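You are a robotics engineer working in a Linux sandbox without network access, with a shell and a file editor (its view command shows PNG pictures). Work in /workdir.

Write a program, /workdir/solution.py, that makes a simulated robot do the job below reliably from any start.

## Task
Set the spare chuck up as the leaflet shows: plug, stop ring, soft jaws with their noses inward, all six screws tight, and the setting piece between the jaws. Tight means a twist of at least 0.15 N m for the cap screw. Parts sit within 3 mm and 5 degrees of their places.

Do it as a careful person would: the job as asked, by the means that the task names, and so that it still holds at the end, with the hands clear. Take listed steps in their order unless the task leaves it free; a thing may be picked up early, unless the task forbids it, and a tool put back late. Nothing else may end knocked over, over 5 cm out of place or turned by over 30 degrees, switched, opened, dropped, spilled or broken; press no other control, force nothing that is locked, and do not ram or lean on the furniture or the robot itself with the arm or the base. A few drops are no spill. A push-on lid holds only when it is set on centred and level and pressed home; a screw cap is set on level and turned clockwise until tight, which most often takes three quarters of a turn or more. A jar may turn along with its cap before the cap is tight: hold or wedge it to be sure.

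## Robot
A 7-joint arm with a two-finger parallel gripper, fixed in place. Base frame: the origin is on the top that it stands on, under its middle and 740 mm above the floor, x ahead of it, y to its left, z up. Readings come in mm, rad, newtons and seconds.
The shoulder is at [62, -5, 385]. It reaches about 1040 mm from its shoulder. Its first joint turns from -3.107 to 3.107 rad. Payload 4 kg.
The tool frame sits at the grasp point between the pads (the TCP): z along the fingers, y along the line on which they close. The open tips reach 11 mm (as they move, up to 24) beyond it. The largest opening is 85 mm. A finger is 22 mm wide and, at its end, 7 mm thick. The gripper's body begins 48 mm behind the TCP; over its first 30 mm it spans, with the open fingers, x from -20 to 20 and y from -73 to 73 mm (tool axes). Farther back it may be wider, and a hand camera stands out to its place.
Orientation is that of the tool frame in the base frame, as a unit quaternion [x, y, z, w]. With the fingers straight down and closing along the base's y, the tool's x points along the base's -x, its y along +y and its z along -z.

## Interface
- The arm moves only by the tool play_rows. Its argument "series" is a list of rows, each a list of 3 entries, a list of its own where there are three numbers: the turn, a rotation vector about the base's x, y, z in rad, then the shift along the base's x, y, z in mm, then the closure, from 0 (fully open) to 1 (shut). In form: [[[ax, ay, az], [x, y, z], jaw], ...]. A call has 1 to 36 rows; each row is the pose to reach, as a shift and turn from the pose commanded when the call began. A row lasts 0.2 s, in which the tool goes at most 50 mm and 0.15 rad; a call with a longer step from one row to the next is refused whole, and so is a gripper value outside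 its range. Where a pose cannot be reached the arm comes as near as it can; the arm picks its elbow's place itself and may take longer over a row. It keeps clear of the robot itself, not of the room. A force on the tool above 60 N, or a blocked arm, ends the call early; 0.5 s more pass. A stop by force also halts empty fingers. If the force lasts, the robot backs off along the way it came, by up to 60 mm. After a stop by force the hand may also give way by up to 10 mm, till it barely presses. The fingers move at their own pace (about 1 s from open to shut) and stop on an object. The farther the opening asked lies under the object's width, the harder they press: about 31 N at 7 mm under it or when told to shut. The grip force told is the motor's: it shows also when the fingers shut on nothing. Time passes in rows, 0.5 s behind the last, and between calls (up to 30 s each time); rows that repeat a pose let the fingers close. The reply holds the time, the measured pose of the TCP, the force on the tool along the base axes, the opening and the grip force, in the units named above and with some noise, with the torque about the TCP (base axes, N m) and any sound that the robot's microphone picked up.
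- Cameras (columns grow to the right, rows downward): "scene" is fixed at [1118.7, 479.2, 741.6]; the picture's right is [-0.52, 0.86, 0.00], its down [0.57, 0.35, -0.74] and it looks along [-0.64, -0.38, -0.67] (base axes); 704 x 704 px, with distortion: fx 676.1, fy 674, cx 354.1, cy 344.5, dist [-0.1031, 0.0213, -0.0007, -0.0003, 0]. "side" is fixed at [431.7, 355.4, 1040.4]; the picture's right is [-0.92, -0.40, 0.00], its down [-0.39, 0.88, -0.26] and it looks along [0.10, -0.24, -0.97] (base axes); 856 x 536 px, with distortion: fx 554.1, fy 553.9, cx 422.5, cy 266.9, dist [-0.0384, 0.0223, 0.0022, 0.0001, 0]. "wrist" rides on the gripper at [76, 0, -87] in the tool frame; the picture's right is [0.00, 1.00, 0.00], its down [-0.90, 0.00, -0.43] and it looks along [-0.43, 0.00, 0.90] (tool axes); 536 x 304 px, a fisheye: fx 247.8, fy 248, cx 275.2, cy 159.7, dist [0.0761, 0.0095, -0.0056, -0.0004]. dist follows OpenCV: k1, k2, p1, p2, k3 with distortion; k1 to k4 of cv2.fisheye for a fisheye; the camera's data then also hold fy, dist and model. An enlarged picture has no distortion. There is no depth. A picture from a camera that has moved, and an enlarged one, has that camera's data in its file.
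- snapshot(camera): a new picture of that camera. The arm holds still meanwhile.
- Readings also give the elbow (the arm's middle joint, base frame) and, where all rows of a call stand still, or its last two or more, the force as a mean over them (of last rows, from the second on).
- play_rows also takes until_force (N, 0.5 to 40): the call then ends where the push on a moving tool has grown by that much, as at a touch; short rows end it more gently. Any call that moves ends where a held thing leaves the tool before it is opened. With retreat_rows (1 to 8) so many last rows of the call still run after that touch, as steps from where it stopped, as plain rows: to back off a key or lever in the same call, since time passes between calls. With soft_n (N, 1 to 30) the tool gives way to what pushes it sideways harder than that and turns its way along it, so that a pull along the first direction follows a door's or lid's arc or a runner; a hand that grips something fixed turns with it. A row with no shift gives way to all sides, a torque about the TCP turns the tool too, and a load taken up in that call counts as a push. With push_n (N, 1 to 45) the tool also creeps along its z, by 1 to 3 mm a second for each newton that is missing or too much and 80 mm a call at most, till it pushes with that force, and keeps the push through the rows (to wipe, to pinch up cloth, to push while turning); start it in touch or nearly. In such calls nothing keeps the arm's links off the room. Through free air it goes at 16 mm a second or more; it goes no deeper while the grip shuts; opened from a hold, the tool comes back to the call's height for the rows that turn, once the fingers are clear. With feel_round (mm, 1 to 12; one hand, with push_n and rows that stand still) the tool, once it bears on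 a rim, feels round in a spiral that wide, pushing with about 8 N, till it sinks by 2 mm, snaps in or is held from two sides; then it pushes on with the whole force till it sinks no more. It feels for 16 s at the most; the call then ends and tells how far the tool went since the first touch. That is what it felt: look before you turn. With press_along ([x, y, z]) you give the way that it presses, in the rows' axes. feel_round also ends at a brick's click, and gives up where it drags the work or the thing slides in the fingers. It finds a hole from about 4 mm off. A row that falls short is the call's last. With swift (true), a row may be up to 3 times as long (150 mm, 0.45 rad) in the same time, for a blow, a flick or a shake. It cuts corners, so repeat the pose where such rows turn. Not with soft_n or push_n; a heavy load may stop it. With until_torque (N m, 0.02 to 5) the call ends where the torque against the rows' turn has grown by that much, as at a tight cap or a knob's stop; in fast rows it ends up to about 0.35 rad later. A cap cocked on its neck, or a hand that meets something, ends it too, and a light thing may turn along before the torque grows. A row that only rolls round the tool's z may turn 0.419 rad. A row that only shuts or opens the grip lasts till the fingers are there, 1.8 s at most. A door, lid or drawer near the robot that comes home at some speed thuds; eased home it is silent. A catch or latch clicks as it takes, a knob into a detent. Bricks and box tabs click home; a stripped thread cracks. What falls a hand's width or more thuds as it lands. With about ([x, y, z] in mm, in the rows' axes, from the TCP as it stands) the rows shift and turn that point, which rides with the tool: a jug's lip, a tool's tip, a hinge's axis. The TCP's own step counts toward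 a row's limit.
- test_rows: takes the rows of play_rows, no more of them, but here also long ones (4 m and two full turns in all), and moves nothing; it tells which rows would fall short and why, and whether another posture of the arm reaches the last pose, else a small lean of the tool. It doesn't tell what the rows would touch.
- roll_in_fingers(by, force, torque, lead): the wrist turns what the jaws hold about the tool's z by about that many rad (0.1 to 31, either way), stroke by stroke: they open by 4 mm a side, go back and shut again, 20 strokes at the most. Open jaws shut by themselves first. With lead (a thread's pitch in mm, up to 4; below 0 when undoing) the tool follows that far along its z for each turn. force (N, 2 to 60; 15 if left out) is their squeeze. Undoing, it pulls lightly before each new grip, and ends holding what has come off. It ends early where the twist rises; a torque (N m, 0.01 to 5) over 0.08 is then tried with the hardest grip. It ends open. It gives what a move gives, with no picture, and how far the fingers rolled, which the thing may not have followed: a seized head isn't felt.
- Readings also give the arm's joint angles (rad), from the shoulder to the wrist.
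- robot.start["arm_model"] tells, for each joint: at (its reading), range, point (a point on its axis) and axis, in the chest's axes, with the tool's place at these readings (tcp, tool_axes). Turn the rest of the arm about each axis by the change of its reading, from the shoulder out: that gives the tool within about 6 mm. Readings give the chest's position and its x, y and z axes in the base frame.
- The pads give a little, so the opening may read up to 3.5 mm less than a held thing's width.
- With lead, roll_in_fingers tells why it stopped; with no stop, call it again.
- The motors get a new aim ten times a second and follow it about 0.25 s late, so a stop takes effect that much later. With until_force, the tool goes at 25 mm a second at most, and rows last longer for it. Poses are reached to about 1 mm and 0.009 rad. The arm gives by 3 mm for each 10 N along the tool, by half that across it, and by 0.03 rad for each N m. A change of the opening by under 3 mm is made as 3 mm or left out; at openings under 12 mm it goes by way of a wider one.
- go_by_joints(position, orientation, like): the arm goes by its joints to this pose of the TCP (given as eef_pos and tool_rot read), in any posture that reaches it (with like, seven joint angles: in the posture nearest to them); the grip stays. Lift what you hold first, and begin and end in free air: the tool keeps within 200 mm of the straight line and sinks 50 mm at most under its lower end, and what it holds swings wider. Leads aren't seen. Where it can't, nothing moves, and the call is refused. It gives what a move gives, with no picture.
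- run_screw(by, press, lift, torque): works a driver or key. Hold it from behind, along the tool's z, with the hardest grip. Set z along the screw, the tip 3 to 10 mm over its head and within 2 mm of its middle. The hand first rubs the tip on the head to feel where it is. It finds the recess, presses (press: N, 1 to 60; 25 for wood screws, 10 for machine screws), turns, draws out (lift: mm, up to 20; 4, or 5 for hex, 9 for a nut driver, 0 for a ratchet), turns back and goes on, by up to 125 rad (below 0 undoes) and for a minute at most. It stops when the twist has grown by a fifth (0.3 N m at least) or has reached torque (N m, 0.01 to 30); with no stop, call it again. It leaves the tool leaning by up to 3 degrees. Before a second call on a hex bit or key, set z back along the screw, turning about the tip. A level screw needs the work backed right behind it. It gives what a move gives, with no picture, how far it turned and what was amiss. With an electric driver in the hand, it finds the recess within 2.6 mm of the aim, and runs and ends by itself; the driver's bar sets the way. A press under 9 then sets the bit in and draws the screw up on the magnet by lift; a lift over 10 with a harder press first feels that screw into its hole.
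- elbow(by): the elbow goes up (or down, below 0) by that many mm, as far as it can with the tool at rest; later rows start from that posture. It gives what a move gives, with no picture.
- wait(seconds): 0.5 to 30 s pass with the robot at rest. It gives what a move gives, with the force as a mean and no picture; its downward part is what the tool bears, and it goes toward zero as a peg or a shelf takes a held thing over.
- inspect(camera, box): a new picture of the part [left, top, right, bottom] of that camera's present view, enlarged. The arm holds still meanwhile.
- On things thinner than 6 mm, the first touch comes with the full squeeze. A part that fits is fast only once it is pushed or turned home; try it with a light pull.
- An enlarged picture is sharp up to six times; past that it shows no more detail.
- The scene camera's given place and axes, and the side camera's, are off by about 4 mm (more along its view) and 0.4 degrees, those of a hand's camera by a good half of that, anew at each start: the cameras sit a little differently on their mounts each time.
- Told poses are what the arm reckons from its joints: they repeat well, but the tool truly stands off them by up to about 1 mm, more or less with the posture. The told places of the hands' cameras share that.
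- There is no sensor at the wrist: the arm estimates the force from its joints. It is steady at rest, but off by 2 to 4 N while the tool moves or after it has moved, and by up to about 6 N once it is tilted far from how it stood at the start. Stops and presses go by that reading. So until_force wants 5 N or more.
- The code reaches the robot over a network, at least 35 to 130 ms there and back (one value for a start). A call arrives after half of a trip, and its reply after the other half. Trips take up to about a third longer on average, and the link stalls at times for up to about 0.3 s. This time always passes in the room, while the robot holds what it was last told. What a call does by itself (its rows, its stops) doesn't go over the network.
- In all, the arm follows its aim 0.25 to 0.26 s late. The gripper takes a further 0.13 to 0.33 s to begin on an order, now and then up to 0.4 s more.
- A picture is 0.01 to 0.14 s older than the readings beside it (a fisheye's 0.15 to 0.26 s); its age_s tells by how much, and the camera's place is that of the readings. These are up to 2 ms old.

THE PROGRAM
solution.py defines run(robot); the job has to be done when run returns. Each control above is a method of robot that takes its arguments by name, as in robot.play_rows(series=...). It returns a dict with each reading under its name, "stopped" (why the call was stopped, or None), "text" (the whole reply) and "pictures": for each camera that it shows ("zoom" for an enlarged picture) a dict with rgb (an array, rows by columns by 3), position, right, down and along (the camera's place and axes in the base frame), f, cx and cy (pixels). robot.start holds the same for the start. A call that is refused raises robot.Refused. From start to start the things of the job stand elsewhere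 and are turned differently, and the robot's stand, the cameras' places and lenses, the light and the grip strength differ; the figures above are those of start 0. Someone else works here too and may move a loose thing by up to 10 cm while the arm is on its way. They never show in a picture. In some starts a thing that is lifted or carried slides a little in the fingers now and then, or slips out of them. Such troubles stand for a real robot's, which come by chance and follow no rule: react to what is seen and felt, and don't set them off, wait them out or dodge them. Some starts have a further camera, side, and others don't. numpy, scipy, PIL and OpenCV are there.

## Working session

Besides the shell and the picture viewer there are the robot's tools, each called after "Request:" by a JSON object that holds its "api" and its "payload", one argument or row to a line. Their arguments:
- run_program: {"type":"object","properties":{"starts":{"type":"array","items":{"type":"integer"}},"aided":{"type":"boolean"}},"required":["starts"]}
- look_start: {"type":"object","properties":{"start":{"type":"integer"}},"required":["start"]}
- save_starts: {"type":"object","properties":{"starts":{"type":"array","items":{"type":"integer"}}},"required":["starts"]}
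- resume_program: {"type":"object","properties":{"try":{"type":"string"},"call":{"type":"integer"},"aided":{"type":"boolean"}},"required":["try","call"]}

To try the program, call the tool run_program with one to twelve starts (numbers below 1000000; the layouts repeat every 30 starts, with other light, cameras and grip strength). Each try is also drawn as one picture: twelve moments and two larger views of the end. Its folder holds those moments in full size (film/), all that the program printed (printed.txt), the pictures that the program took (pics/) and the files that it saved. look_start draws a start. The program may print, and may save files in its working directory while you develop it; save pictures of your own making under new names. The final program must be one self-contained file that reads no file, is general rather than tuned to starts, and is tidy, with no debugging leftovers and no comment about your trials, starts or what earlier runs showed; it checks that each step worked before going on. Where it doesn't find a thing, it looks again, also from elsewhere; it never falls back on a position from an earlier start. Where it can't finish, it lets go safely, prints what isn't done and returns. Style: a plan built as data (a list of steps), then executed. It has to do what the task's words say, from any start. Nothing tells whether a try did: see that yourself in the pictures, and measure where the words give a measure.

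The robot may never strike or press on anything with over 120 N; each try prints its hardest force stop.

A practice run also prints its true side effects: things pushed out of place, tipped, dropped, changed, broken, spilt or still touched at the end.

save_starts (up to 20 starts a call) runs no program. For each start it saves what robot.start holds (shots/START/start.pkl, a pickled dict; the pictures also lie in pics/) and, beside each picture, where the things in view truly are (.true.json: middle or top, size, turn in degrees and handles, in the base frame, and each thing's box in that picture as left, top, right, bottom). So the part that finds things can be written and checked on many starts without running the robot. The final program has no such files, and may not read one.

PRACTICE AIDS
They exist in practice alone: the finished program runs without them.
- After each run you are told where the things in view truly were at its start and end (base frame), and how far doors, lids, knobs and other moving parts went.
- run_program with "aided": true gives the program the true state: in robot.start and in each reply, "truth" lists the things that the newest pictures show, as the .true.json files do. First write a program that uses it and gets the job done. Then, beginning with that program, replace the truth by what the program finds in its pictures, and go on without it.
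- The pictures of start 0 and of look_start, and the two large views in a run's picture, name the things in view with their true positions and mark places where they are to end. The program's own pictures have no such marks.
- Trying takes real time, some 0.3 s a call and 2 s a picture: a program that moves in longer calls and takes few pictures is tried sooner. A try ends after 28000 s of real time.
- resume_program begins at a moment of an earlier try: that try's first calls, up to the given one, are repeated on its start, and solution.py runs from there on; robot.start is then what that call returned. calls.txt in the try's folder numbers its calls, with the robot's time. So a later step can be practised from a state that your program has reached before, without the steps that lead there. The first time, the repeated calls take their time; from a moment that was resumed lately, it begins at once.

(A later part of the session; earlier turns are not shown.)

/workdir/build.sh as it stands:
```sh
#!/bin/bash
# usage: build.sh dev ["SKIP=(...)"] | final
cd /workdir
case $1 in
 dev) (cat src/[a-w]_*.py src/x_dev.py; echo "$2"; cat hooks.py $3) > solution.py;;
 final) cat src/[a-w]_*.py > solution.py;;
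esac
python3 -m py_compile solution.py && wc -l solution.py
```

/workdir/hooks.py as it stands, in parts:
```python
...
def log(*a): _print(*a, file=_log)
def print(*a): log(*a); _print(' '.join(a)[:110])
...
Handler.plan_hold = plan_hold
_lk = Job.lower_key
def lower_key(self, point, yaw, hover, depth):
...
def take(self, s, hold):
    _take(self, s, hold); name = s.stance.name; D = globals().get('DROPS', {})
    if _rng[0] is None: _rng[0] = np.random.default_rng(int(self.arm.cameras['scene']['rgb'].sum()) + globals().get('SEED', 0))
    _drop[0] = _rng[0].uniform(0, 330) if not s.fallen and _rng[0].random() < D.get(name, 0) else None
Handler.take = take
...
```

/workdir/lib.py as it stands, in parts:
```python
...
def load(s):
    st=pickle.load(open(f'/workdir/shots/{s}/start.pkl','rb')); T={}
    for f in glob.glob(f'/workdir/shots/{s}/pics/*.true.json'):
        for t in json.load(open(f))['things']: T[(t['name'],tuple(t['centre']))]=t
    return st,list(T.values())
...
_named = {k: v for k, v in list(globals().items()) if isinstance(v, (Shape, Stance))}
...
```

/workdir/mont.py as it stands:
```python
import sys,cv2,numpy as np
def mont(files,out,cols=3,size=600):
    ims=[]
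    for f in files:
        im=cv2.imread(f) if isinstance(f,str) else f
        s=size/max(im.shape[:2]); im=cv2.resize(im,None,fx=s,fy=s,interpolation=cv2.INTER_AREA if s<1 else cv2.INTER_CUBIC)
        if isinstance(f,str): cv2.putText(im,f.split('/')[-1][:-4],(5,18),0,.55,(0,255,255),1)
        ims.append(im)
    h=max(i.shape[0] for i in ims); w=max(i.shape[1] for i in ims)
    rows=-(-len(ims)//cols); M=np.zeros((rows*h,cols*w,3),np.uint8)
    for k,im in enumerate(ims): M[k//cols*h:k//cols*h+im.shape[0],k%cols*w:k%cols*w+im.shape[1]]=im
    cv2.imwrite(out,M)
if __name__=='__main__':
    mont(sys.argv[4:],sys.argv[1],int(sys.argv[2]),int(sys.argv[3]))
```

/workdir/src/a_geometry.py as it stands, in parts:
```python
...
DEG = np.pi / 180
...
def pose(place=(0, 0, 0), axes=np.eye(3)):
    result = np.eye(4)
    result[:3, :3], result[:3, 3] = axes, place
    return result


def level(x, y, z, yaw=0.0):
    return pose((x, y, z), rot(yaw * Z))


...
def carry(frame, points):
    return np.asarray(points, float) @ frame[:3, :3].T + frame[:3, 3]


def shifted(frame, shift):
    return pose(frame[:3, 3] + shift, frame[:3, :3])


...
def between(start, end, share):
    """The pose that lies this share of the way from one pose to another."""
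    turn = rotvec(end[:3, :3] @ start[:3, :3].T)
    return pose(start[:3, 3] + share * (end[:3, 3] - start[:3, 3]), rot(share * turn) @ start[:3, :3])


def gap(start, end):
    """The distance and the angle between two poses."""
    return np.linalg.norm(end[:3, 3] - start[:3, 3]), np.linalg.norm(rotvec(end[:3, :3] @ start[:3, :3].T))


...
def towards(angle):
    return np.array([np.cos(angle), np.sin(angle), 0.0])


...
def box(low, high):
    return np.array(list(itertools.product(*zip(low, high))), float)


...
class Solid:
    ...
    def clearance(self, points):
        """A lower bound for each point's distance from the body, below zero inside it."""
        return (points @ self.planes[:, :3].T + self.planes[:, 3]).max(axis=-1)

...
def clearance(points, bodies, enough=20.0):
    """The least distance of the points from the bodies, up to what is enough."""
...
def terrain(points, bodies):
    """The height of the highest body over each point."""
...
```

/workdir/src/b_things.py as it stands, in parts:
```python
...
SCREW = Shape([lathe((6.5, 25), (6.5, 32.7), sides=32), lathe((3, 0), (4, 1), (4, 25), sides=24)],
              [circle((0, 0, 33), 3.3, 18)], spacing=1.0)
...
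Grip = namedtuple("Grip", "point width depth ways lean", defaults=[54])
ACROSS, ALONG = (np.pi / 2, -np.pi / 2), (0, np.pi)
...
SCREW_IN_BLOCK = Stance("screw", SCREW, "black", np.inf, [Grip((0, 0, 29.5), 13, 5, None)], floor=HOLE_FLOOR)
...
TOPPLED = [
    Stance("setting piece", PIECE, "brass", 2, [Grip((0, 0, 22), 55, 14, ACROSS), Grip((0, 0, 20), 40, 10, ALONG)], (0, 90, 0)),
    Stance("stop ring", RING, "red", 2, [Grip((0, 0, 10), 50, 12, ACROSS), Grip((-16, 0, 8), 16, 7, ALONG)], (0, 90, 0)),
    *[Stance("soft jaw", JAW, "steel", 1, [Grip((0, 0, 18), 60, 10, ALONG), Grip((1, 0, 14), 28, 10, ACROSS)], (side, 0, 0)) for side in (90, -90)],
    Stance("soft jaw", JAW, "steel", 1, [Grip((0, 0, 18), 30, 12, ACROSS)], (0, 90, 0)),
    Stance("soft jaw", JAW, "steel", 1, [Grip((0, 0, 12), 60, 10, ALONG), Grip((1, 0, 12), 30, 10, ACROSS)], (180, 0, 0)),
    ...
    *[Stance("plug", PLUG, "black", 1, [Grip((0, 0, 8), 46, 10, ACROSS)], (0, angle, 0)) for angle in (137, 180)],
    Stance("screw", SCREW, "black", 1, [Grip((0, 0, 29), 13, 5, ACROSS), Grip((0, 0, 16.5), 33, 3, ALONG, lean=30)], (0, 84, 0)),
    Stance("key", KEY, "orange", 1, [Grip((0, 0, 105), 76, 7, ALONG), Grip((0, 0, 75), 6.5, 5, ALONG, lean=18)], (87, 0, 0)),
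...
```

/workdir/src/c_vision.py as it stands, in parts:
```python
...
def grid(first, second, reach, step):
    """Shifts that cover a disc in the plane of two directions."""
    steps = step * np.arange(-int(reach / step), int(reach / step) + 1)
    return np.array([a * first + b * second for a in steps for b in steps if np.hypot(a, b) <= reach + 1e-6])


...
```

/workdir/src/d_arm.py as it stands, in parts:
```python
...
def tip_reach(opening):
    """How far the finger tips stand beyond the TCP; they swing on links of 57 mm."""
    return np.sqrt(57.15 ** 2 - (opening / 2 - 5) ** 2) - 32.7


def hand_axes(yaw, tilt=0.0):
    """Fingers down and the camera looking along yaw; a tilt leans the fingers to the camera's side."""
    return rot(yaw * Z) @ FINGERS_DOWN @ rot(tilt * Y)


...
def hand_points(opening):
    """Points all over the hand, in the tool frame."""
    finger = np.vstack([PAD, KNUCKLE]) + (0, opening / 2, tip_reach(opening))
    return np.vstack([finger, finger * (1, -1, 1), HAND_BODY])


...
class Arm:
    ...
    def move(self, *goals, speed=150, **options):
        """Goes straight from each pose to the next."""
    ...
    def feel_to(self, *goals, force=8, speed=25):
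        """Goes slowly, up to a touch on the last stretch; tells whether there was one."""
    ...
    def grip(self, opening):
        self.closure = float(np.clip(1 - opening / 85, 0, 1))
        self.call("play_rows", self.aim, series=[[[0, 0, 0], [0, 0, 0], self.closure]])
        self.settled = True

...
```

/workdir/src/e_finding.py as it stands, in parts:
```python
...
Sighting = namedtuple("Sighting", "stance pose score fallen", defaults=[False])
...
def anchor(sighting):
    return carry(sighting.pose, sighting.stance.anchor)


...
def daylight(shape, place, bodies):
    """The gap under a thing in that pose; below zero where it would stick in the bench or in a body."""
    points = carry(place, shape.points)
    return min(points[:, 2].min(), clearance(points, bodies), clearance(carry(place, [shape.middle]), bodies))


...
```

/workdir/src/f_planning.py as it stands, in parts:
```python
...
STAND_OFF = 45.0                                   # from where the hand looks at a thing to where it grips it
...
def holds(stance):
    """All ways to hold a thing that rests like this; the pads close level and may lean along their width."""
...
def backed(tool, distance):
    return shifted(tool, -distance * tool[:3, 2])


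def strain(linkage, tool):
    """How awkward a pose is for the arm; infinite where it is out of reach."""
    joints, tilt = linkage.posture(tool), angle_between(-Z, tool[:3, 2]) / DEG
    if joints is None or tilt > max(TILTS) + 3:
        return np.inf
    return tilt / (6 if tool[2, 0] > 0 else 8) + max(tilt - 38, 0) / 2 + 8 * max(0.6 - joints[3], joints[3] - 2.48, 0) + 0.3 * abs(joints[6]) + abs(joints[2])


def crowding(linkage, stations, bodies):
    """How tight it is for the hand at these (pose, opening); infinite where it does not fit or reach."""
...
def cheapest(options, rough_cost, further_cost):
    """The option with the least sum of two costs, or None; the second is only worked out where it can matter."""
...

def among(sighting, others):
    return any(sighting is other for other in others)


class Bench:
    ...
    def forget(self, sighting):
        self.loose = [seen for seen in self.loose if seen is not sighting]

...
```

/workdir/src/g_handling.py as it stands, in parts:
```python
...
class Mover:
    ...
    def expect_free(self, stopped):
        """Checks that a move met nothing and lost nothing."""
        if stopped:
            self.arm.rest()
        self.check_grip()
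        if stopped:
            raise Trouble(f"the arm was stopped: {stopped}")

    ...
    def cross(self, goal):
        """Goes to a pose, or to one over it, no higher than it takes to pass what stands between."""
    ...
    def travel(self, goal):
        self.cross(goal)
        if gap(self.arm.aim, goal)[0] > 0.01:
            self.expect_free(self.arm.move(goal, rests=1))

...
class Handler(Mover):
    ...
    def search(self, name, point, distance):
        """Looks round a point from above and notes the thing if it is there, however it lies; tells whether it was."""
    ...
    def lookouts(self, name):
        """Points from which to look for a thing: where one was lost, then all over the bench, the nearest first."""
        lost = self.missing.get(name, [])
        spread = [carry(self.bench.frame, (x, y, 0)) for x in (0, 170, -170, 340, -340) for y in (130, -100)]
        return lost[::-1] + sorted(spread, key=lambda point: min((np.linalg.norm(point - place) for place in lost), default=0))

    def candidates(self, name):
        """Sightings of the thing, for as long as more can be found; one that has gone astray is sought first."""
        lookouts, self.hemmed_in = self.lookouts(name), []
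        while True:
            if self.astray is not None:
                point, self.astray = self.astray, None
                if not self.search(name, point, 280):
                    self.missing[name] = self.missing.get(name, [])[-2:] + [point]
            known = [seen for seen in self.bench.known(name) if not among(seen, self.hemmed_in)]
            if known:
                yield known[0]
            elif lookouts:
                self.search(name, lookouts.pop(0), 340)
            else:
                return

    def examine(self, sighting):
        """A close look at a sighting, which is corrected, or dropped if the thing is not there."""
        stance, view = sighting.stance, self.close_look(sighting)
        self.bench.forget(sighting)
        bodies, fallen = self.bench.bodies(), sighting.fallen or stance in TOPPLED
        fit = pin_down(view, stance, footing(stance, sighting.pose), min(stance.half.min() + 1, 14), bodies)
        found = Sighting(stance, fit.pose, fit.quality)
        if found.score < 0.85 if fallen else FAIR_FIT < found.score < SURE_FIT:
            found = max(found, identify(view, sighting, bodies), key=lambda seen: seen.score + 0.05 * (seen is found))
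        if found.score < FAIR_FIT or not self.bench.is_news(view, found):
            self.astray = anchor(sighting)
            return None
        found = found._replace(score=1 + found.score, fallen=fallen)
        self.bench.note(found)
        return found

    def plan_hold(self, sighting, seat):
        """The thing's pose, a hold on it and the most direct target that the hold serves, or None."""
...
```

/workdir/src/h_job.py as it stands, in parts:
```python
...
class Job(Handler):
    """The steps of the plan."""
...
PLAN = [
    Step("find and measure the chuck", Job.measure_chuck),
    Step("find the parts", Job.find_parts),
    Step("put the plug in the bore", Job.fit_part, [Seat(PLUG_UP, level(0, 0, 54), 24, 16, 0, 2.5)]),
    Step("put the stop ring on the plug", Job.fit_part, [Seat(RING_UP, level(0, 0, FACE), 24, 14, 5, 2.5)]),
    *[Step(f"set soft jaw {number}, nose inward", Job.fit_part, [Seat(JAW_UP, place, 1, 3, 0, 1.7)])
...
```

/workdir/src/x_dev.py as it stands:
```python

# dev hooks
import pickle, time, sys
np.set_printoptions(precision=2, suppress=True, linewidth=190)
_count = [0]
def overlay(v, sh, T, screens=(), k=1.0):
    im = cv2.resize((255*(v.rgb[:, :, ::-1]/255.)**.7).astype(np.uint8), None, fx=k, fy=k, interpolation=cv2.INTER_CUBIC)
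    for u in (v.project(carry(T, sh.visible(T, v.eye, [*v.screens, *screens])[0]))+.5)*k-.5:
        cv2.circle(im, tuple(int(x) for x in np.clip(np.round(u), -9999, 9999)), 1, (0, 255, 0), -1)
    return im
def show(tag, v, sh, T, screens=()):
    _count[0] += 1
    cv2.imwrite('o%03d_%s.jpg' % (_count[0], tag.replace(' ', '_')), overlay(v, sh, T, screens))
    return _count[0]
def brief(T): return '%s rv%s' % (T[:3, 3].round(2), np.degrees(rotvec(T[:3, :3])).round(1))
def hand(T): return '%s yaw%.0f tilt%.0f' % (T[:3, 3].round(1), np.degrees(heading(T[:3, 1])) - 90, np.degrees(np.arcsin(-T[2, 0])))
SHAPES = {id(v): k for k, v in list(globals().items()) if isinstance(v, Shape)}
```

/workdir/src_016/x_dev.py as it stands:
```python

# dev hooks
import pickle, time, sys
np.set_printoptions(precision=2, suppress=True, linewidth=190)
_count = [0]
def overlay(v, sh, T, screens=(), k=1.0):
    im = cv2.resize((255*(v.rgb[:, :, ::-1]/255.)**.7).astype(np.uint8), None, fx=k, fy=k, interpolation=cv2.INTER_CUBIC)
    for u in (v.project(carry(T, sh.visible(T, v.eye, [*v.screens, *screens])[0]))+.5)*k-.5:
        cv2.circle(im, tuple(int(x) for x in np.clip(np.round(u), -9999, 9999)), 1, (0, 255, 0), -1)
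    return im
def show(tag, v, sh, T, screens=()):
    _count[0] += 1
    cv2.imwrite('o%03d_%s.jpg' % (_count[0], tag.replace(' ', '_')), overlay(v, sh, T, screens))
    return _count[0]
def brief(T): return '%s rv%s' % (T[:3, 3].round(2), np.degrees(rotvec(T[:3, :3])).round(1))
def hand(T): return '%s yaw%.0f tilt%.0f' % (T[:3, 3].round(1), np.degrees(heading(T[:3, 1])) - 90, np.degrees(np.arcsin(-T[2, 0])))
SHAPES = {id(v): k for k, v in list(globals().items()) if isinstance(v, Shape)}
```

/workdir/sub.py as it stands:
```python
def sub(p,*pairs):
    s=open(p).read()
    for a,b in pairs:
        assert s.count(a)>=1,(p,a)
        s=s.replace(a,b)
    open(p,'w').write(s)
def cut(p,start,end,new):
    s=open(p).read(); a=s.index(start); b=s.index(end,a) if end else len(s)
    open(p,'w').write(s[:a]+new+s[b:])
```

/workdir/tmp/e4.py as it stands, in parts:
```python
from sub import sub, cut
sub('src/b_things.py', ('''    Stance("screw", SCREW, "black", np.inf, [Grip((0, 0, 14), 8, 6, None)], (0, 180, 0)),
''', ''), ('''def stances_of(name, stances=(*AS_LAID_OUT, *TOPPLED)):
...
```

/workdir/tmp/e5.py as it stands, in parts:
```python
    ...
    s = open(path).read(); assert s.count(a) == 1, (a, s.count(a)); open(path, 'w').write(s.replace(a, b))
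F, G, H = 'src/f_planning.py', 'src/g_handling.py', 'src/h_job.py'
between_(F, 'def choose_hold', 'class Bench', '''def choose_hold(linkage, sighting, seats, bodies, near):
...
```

```bash
cd /workdir && cat > tmp/p5.py <<'EOF'
exec(open('/workdir/lib.py').read())
import time, collections
rng=np.random.default_rng(0)
LY=TOPPLED[9]
for run in sys.argv[1:]:
    fs=sorted(glob.glob('/workdir/runs/%s/state*.pkl'%run))
    for f in fs:
        n=int(f[-7:-4]) if f[-8]=='e' else int(f[-8:-4])
        class U(pickle.Unpickler):
            def persistent_load(self,k): return None if k=='robot' else globals()[k[6:]] if k.startswith('class ') else _named.get(k)
        what,job=U(open(f,'rb')).load()
        if what=='put in screw 2': break
    b=job.bench; b.fixed+=b.fitted; b.fitted=[]; job.hemmed_in=[]; job.missing={}
    seat=[s for s in PLAN if s.what=='put in screw 2'][0].arguments[0]; seat=seat._replace(place=job.chuck@seat.place)
    blk=np.mean([anchor(h) for h in b.in_holes[:6]],axis=0); ch=job.chuck[:3,3]
    C=collections.Counter(); ts=[]
    k=0
    while k<14:
        p=blk+rng.uniform(-.2,1.1)*(ch-blk)+rng.normal(0,35,3); p[2]=0
        bodies=b.bodies(); z=float(terrain(p,bodies))
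        T=level(*p[:2],z,rng.uniform(0,6.3))@LY.rest
        if abs(daylight(SCREW,T,bodies))>1 or np.ptp(terrain(carry(T,[(0,0,0),(0,0,30)]),bodies))>1 or z>30 and z<69: continue
        k+=1
        s=Sighting(LY,T,2,True); b.loose.append(s)
        t=time.process_time(); r=job.plan_hold(s,seat); ts.append(time.process_time()-t); b.forget(s)
        kind='none' if r is None else 'seat' if r[2].place is seat.place else 'hole' if r[2].stance is SCREW_IN_BLOCK else 'shift'
        C[kind+'@%d'%z]+=1
    print(run,dict(C),'cpu',np.round(ts,0))
EOF
timeout 550 python3 tmp/p5.py 019_start1 019_start2 019_start3 019_start29
```

```text
019_start1 {'none@10': 2, 'none@70': 1, 'shift@0': 2, 'shift@10': 1, 'hole@69': 1, 'seat@0': 1, 'none@0': 1, 'none@69': 1, 'none@21': 1, 'hole@0': 1, 'seat@106': 1, 'seat@21': 1} cpu [0. 0. 2. 0. 2. 0. 1. 0. 0. 0. 2. 1. 1. 0.]
019_start2 {'shift@0': 7, 'hole@0': 1, 'none@0': 1, 'seat@0': 1, 'none@10': 2, 'none@69': 2} cpu [1. 1. 2. 1. 2. 1. 0. 1. 0. 1. 0. 0. 0. 1.]
019_start3 {'none@0': 4, 'shift@69': 1, 'shift@0': 3, 'hole@106': 1, 'shift@70': 1, 'none@69': 2, 'seat@0': 2} cpu [0. 0. 2. 2. 1. 2. 0. 3. 0. 1. 3. 0. 1. 0.]
019_start29 {'none@85': 2, 'none@70': 1, 'shift@0': 5, 'none@69': 2, 'none@0': 2, 'hole@106': 1, 'none@10': 1} cpu [0. 0. 1. 0. 0. 1. 1. 1. 1. 0. 0. 1. 0. 0.]
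```

```bash
cd /workdir && cat > tmp/p5.py <<'EOF'
exec(open('/workdir/lib.py').read())
import time, collections
rng=np.random.default_rng(0)
LY=TOPPLED[9]
def getjob(run,step):
    for f in sorted(glob.glob('/workdir/runs/%s/state*.pkl'%run)):
        class U(pickle.Unpickler):
            def persistent_load(self,k): return None if k=='robot' else globals()[k[6:]] if k.startswith('class ') else _named.get(k)
        what,job=U(open(f,'rb')).load()
        if what==step: break
    b=job.bench
    if b.fitted and isinstance(b.fitted[0],Solid): b.fixed+=b.fitted; b.fitted=[]
    job.hemmed_in=[]; job.missing={}
    return job
if __name__=='__main__':
  for run in sys.argv[1:]:
    job=getjob(run,'put in screw 2'); b=job.bench
    seat=[s for s in PLAN if s.what=='put in screw 2'][0].arguments[0]; seat=seat._replace(place=job.chuck@seat.place)
    blk=np.mean([anchor(h) for h in b.in_holes[:6]],axis=0); ch=job.chuck[:3,3]
    C=collections.Counter(); ts=[]
    k=0
    print(run,'block',blk.round(),'chuck',ch.round())
    while k<14:
        p=blk+rng.uniform(-.2,1.1)*(ch-blk)+rng.normal(0,35,3); p[2]=0
        bodies=b.bodies(); z=float(terrain(p,bodies))
        T=level(*p[:2],z,rng.uniform(0,6.3))@LY.rest
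        if abs(daylight(SCREW,T,bodies))>1 or np.ptp(terrain(carry(T,[(0,0,0),(0,0,30)]),bodies))>1 or z>30 and z<69: continue
        k+=1
        s=Sighting(LY,T,2,True); b.loose.append(s)
        t=time.process_time(); r=job.plan_hold(s,seat); ts.append(time.process_time()-t); b.forget(s)
        kind='none' if r is None else 'seat' if r[2].place is seat.place else 'hole' if r[2].stance is SCREW_IN_BLOCK else 'shift'
        C[kind+'@%d'%z]+=1
        if r is None:
            L=job.arm.linkage; reach=[h for h in holds(LY) if strain(L,T@h.tool)<np.inf]
            def room(h): return clearance(np.vstack([carry(T@h.tool,hand_points(w)) for w in (h.opening,h.width)]),bodies)
            ok=[h for h in reach if crowding(L,[(T@h.tool,h.opening),(T@h.tool,h.width),(backed(T@h.tool,15),h.opening),(backed(T@h.tool,45),h.opening),(shifted(T@h.tool,40*Z),h.width)],bodies)<np.inf]
            print('  none z%.0f r_chuck %.0f r_block %.0f r_sh %.0f: reach %d/%d ok %d bestroom %.1f'%(z,np.linalg.norm((p-ch)[:2]),np.linalg.norm((p-blk)[:2]),np.linalg.norm((p-L.shoulder)[:2]),len(reach),len(holds(LY)),len(ok),max(map(room,reach),default=-99)))
    print(dict(C))
EOF
timeout 550 python3 tmp/p5.py 019_start1 019_start2 019_start3 019_start29
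```

```text
019_start1 block [304. 115.  35.] chuck [520. -10.  -0.]
  none z10 r_chuck 109 r_block 142 r_sh 380: reach 54/56 ok 0 bestroom -6.2
  none z70 r_chuck 70 r_block 266 r_sh 438: reach 56/56 ok 0 bestroom -0.6
  none z10 r_chuck 101 r_block 163 r_sh 408: reach 50/56 ok 0 bestroom -5.6
  none z0 r_chuck 142 r_block 127 r_sh 321: reach 46/56 ok 0 bestroom 0.7
  none z70 r_chuck 61 r_block 199 r_sh 433: reach 50/56 ok 0 bestroom -11.1
  none z22 r_chuck 269 r_block 21 r_sh 255: reach 32/56 ok 0 bestroom -1.3
{'none@10': 2, 'none@70': 1, 'shift@0': 2, 'shift@10': 1, 'hole@69': 1, 'seat@0': 1, 'none@0': 1, 'none@69': 1, 'none@21': 1, 'hole@0': 1, 'seat@106': 1, 'seat@21': 1}
019_start2 block [171. 262.  35.] chuck [411. 325.  -0.]
  none z0 r_chuck 162 r_block 92 r_sh 363: reach 48/56 ok 0 bestroom 0.6
  none z10 r_chuck 92 r_block 156 r_sh 401: reach 56/56 ok 0 bestroom -7.9
  none z10 r_chuck 108 r_block 146 r_sh 406: reach 56/56 ok 0 bestroom -4.5
  none z70 r_chuck 44 r_block 221 r_sh 470: reach 56/56 ok 0 bestroom -6.7
  none z70 r_chuck 52 r_block 210 r_sh 461: reach 56/56 ok 0 bestroom -4.6
{'shift@0': 7, 'hole@0': 1, 'none@0': 1, 'seat@0': 1, 'none@10': 2, 'none@69': 2}
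019_start3 block [ 695. -215.   36.] chuck [480. -91.   0.]
  none z0 r_chuck 143 r_block 107 r_sh 565: reach 50/56 ok 0 bestroom -1.8
  none z0 r_chuck 213 r_block 51 r_sh 641: reach 44/56 ok 0 bestroom -5.8
  none z0 r_chuck 175 r_block 78 r_sh 593: reach 48/56 ok 0 bestroom -4.1
  none z70 r_chuck 48 r_block 224 r_sh 469: reach 56/56 ok 0 bestroom -0.2
  none z70 r_chuck 69 r_block 192 r_sh 497: reach 54/56 ok 0 bestroom -8.4
  none z0 r_chuck 188 r_block 68 r_sh 604: reach 50/56 ok 0 bestroom 0.0
{'none@0': 4, 'shift@69': 1, 'shift@0': 3, 'hole@106': 1, 'shift@70': 1, 'none@69': 2, 'seat@0': 2}
019_start29 block [ 115. -306.   35.] chuck [ -10. -521.    0.]
  none z86 r_chuck 9 r_block 247 r_sh 520: reach 56/56 ok 0 bestroom -1.4
  none z70 r_chuck 47 r_block 295 r_sh 567: reach 50/56 ok 0 bestroom -4.7
  none z70 r_chuck 65 r_block 203 r_sh 498: reach 51/56 ok 0 bestroom -2.0
  none z0 r_chuck 320 r_block 80 r_sh 233: reach 28/56 ok 0 bestroom -1.8
  none z10 r_chuck 101 r_block 157 r_sh 456: reach 56/56 ok 0 bestroom 0.3
  none z86 r_chuck 14 r_block 253 r_sh 524: reach 50/56 ok 0 bestroom -1.0
  none z0 r_chuck 131 r_block 117 r_sh 407: reach 56/56 ok 0 bestroom 0.8
  none z70 r_chuck 55 r_block 209 r_sh 473: reach 56/56 ok 0 bestroom -7.9
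{'none@85': 2, 'none@70': 1, 'shift@0': 5, 'none@69': 2, 'none@0': 2, 'hole@106': 1, 'none@10': 1}
```

```bash
cd /workdir && cat > tmp/e6.py <<'EOF'
from sub import *
B, F, G = 'src/b_things.py', 'src/f_planning.py', 'src/g_handling.py'
sub(B, ('''[Grip((0, 0, 29), 13, 5, ACROSS), Grip((0, 0, 16.5), 33, 3, ALONG, lean=30)], (0, 84, 0)),''',
 '''[Grip((0, 0, 29), 13, 5, ACROSS), Grip((0, 0, 16.5), 33, 3, ALONG, lean=30),
                                        Grip((0, 0, 23), 13, 4.4, ACROSS, lean=6), Grip((0, 0, 35), 13, 5.6, ACROSS, lean=6)], (0, 84, 0)),'''))
sub(F, ('''def among(''', '''def choose_push(linkage, sighting, bodies):
    """Where the shut fingers start and end a push that brings a thing out into the open, or None."""
    shape = sighting.stance.shape
    points, middle = carry(sighting.pose, shape.points[::3]), carry(sighting.pose, shape.middle)
    floor, surroundings = points[:, 2].min(), grid(X, Y, shape.radius + 14, 4)

    def frees(angle, length):
        ground = terrain(middle + length * towards(angle) + surroundings, bodies)
        path = np.vstack([points + share * length * towards(angle) + 2 * Z for share in np.linspace(0, 1, 9)])
        return np.ptp(ground) < 2 and clearance(path, bodies) > -1.5

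    def ends(push):
        (angle, length), turn, tilt, aside = push
        way, axes = towards(angle), hand_axes(angle + turn * DEG, tilt * DEG)
        tips = box((-11, -7, tip_reach(0) - 12), (11, 7, tip_reach(0))) @ axes.T
        start = middle + (((points - middle) @ way).min() - (tips @ way).max() - 3) * way + aside * np.cross(Z, way)
        start[2] = floor + 2.5 - tips[:, 2].min()
        return pose(start, axes), pose(start + length * way, axes)

    def tightness(push):
        first, last = ends(push)
        return crowding(linkage, [(between(first, last, share), 0) for share in np.linspace(0, 1, 7)]
                        + [(backed(tool, distance), 0) for tool in (first, last) for distance in (15, STAND_OFF)], bodies)

    moves = [(degrees * DEG, length) for degrees in range(0, 360, 10) for length in (25, 40, 60, 85, 120) if frees(degrees * DEG, length)]
    push = cheapest(itertools.product(moves, (0, 90, 180, 270), (0, 18, -18, 36, -36), (0, 5, -5, 9, -9)),
                    lambda push: push[0][1] / 6 + abs(push[3]) / 3 + strain(linkage, ends(push)[0]), tightness)
    return push and ends(push)


def among('''))
cut(G, '    def candidates(self', '    def examine(self', '''    def dislodge(self, sighting):
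        """Pushes a thing that the fingers cannot get round into the open."""
        arm = self.arm
        push = choose_push(arm.linkage, sighting, self.bench.bodies(without=[sighting]))
        if push:
            start, end = push
            arm.grip(0)
            self.travel(backed(start, STAND_OFF))
            self.bench.forget(sighting)
            if not arm.feel_to(start):
                arm.feel_to(end, force=10)
            self.astray = anchor(sighting) + (arm.tool - start)[:3, 3]
            self.expect_free(arm.move(backed(arm.aim, STAND_OFF)))

    def candidates(self, name):
        """Sightings of the thing, for as long as more can be found; one that has gone astray is sought first."""
        lookouts, pushes, self.hemmed_in = self.lookouts(name), 3, []
        while True:
            if self.astray is not None:
                point, self.astray = self.astray, None
                if not self.search(name, point, 280):
                    self.missing[name] = self.missing.get(name, [])[-2:] + [point]
            known = [seen for seen in self.bench.known(name) if not among(seen, self.hemmed_in)]
            if known:
                yield known[0]
            elif self.hemmed_in and pushes:
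                pushes -= 1
                self.dislodge(self.hemmed_in.pop(0))
            elif lookouts:
                self.search(name, lookouts.pop(0), 340)
            else:
                return

''')
EOF
PYTHONPATH=$PYTHONPATH:/workdir python3 tmp/e6.py && python3 - <<'EOF'
s=open('/workdir/tmp/p5.py').read()
i=s.index("            L=job.arm.linkage")
s=s[:i]+'''            L=job.arm.linkage; t=time.process_time(); P=choose_push(L,s,bodies)
            print('  none z%.0f r_chuck %.0f r_block %.0f r_sh %.0f:'%(z,np.linalg.norm((p-ch)[:2]),np.linalg.norm((p-blk)[:2]),np.linalg.norm((p-L.shoulder)[:2])), P and (hand(P[0]),round(gap(*P)[0])),'cpu %.1f'%(time.process_time()-t))
    print(dict(C))
'''
s=s.replace("    job=getjob(run,'put in screw 2'); b=job.bench","    job=getjob(run,'put in screw 6') if run!='019_start0' else getjob(run,'put in screw 6'); b=job.bench; b.loose=[x for x in b.loose if x.stance.name!='screw']")
s=s.replace("s.what=='put in screw 2'","s.what=='put in screw 6'")
open('/workdir/tmp/p5.py','w').write(s)
EOF
timeout 570 python3 tmp/p5.py 019_start0 019_start7 019_start3 019_start29
```

```text
019_start0 block [305. 115.  35.] chuck [520. -10.   0.]
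  none z10 r_chuck 109 r_block 142 r_sh 380: ('[445.6  74.3  36.8] yaw-230 tilt-0', 60) cpu 3.2
  none z70 r_chuck 70 r_block 265 r_sh 438: ('[491.2 -47.3  96.8] yaw-180 tilt-0', 85) cpu 0.9
  none z10 r_chuck 101 r_block 162 r_sh 408: ('[438.4  59.1  39. ] yaw-220 tilt-18', 60) cpu 12.2
  none z0 r_chuck 141 r_block 127 r_sh 321: ('[376.3  38.1  26.8] yaw10 tilt-0', 25) cpu 1.4
  none z70 r_chuck 61 r_block 198 r_sh 432: ('[506.1  30.   96.9] yaw-130 tilt-0', 120) cpu 3.9
{'none@9': 2, 'none@70': 2, 'shift@22': 1, 'shift@21': 1, 'shift@0': 2, 'seat@21': 1, 'shift@9': 1, 'hole@69': 1, 'seat@0': 1, 'none@0': 1, 'seat@22': 1}
019_start7 block [206. 226.  35.] chuck [445. 290.   0.]
  none z10 r_chuck 92 r_block 156 r_sh 400: None cpu 23.4
{'shift@69': 1, 'seat@0': 3, 'hole@70': 1, 'seat@21': 2, 'shift@0': 6, 'none@10': 1}
019_start3 block [ 695. -215.   36.] chuck [480. -91.   0.]
  none z10 r_chuck 96 r_block 343 r_sh 334: None cpu 28.4
  none z0 r_chuck 137 r_block 113 r_sh 559: ('[ 593.1 -140.3   26.8] yaw-0 tilt-0', 60) cpu 8.4
  none z0 r_chuck 143 r_block 107 r_sh 565: ('[ 593.7 -196.6   26.8] yaw-210 tilt-0', 25) cpu 2.1
  none z0 r_chuck 213 r_block 51 r_sh 641: ('[ 701.1 -168.8   26.8] yaw-120 tilt-0', 25) cpu 5.0
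  none z0 r_chuck 175 r_block 78 r_sh 593: ('[ 633.6 -172.    26.8] yaw-120 tilt-0', 25) cpu 1.0
  none z70 r_chuck 48 r_block 224 r_sh 469: None cpu 2.5
{'none@9': 1, 'none@0': 4, 'seat@21': 1, 'hole@21': 1, 'shift@69': 1, 'shift@21': 1, 'shift@0': 2, 'hole@106': 1, 'shift@70': 1, 'none@69': 1}
019_start29 block [ 115. -306.   35.] chuck [ -10. -521.    0.]
  none z70 r_chuck 47 r_block 295 r_sh 567: None cpu 6.9
  none z70 r_chuck 65 r_block 203 r_sh 498: ('[  33.  -508.2   96.8] yaw-240 tilt-0', 85) cpu 1.2
  none z0 r_chuck 320 r_block 80 r_sh 233: ('[  92.2 -228.7   29. ] yaw-250 tilt18', 25) cpu 2.3
  none z10 r_chuck 101 r_block 157 r_sh 456: ('[  48.4 -434.3   39. ] yaw60 tilt-18', 60) cpu 13.7
  none z86 r_chuck 14 r_block 253 r_sh 524: None cpu 0.2
{'shift@0': 7, 'shift@85': 1, 'none@70': 1, 'shift@21': 1, 'none@69': 1, 'none@0': 1, 'none@10': 1, 'none@85': 1}
```

```bash
cd /workdir && python3 - <<'EOF'
from sub import *
sub('hooks.py', ("_rng[0].uniform(0, 330)", "_rng[0].uniform(0, globals().get('DROP_SPAN', 330))"),
 ("_lk = Job.lower_key", "_cp = choose_push\ndef choose_push(*a):\n    t = time.process_time(); r = _cp(*a); log('  push', r and (hand(r[0]), r[1][:3, 3].round()), 'cpu%.1f' % (time.process_time() - t)); return r\n_lk = Job.lower_key"))
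EOF
./build.sh dev "SKIP=('tighten','key','piece'); DROPS={'screw':.5}; DROP_SPAN=170; SEED=2"
```

```text
1998 solution.py
```

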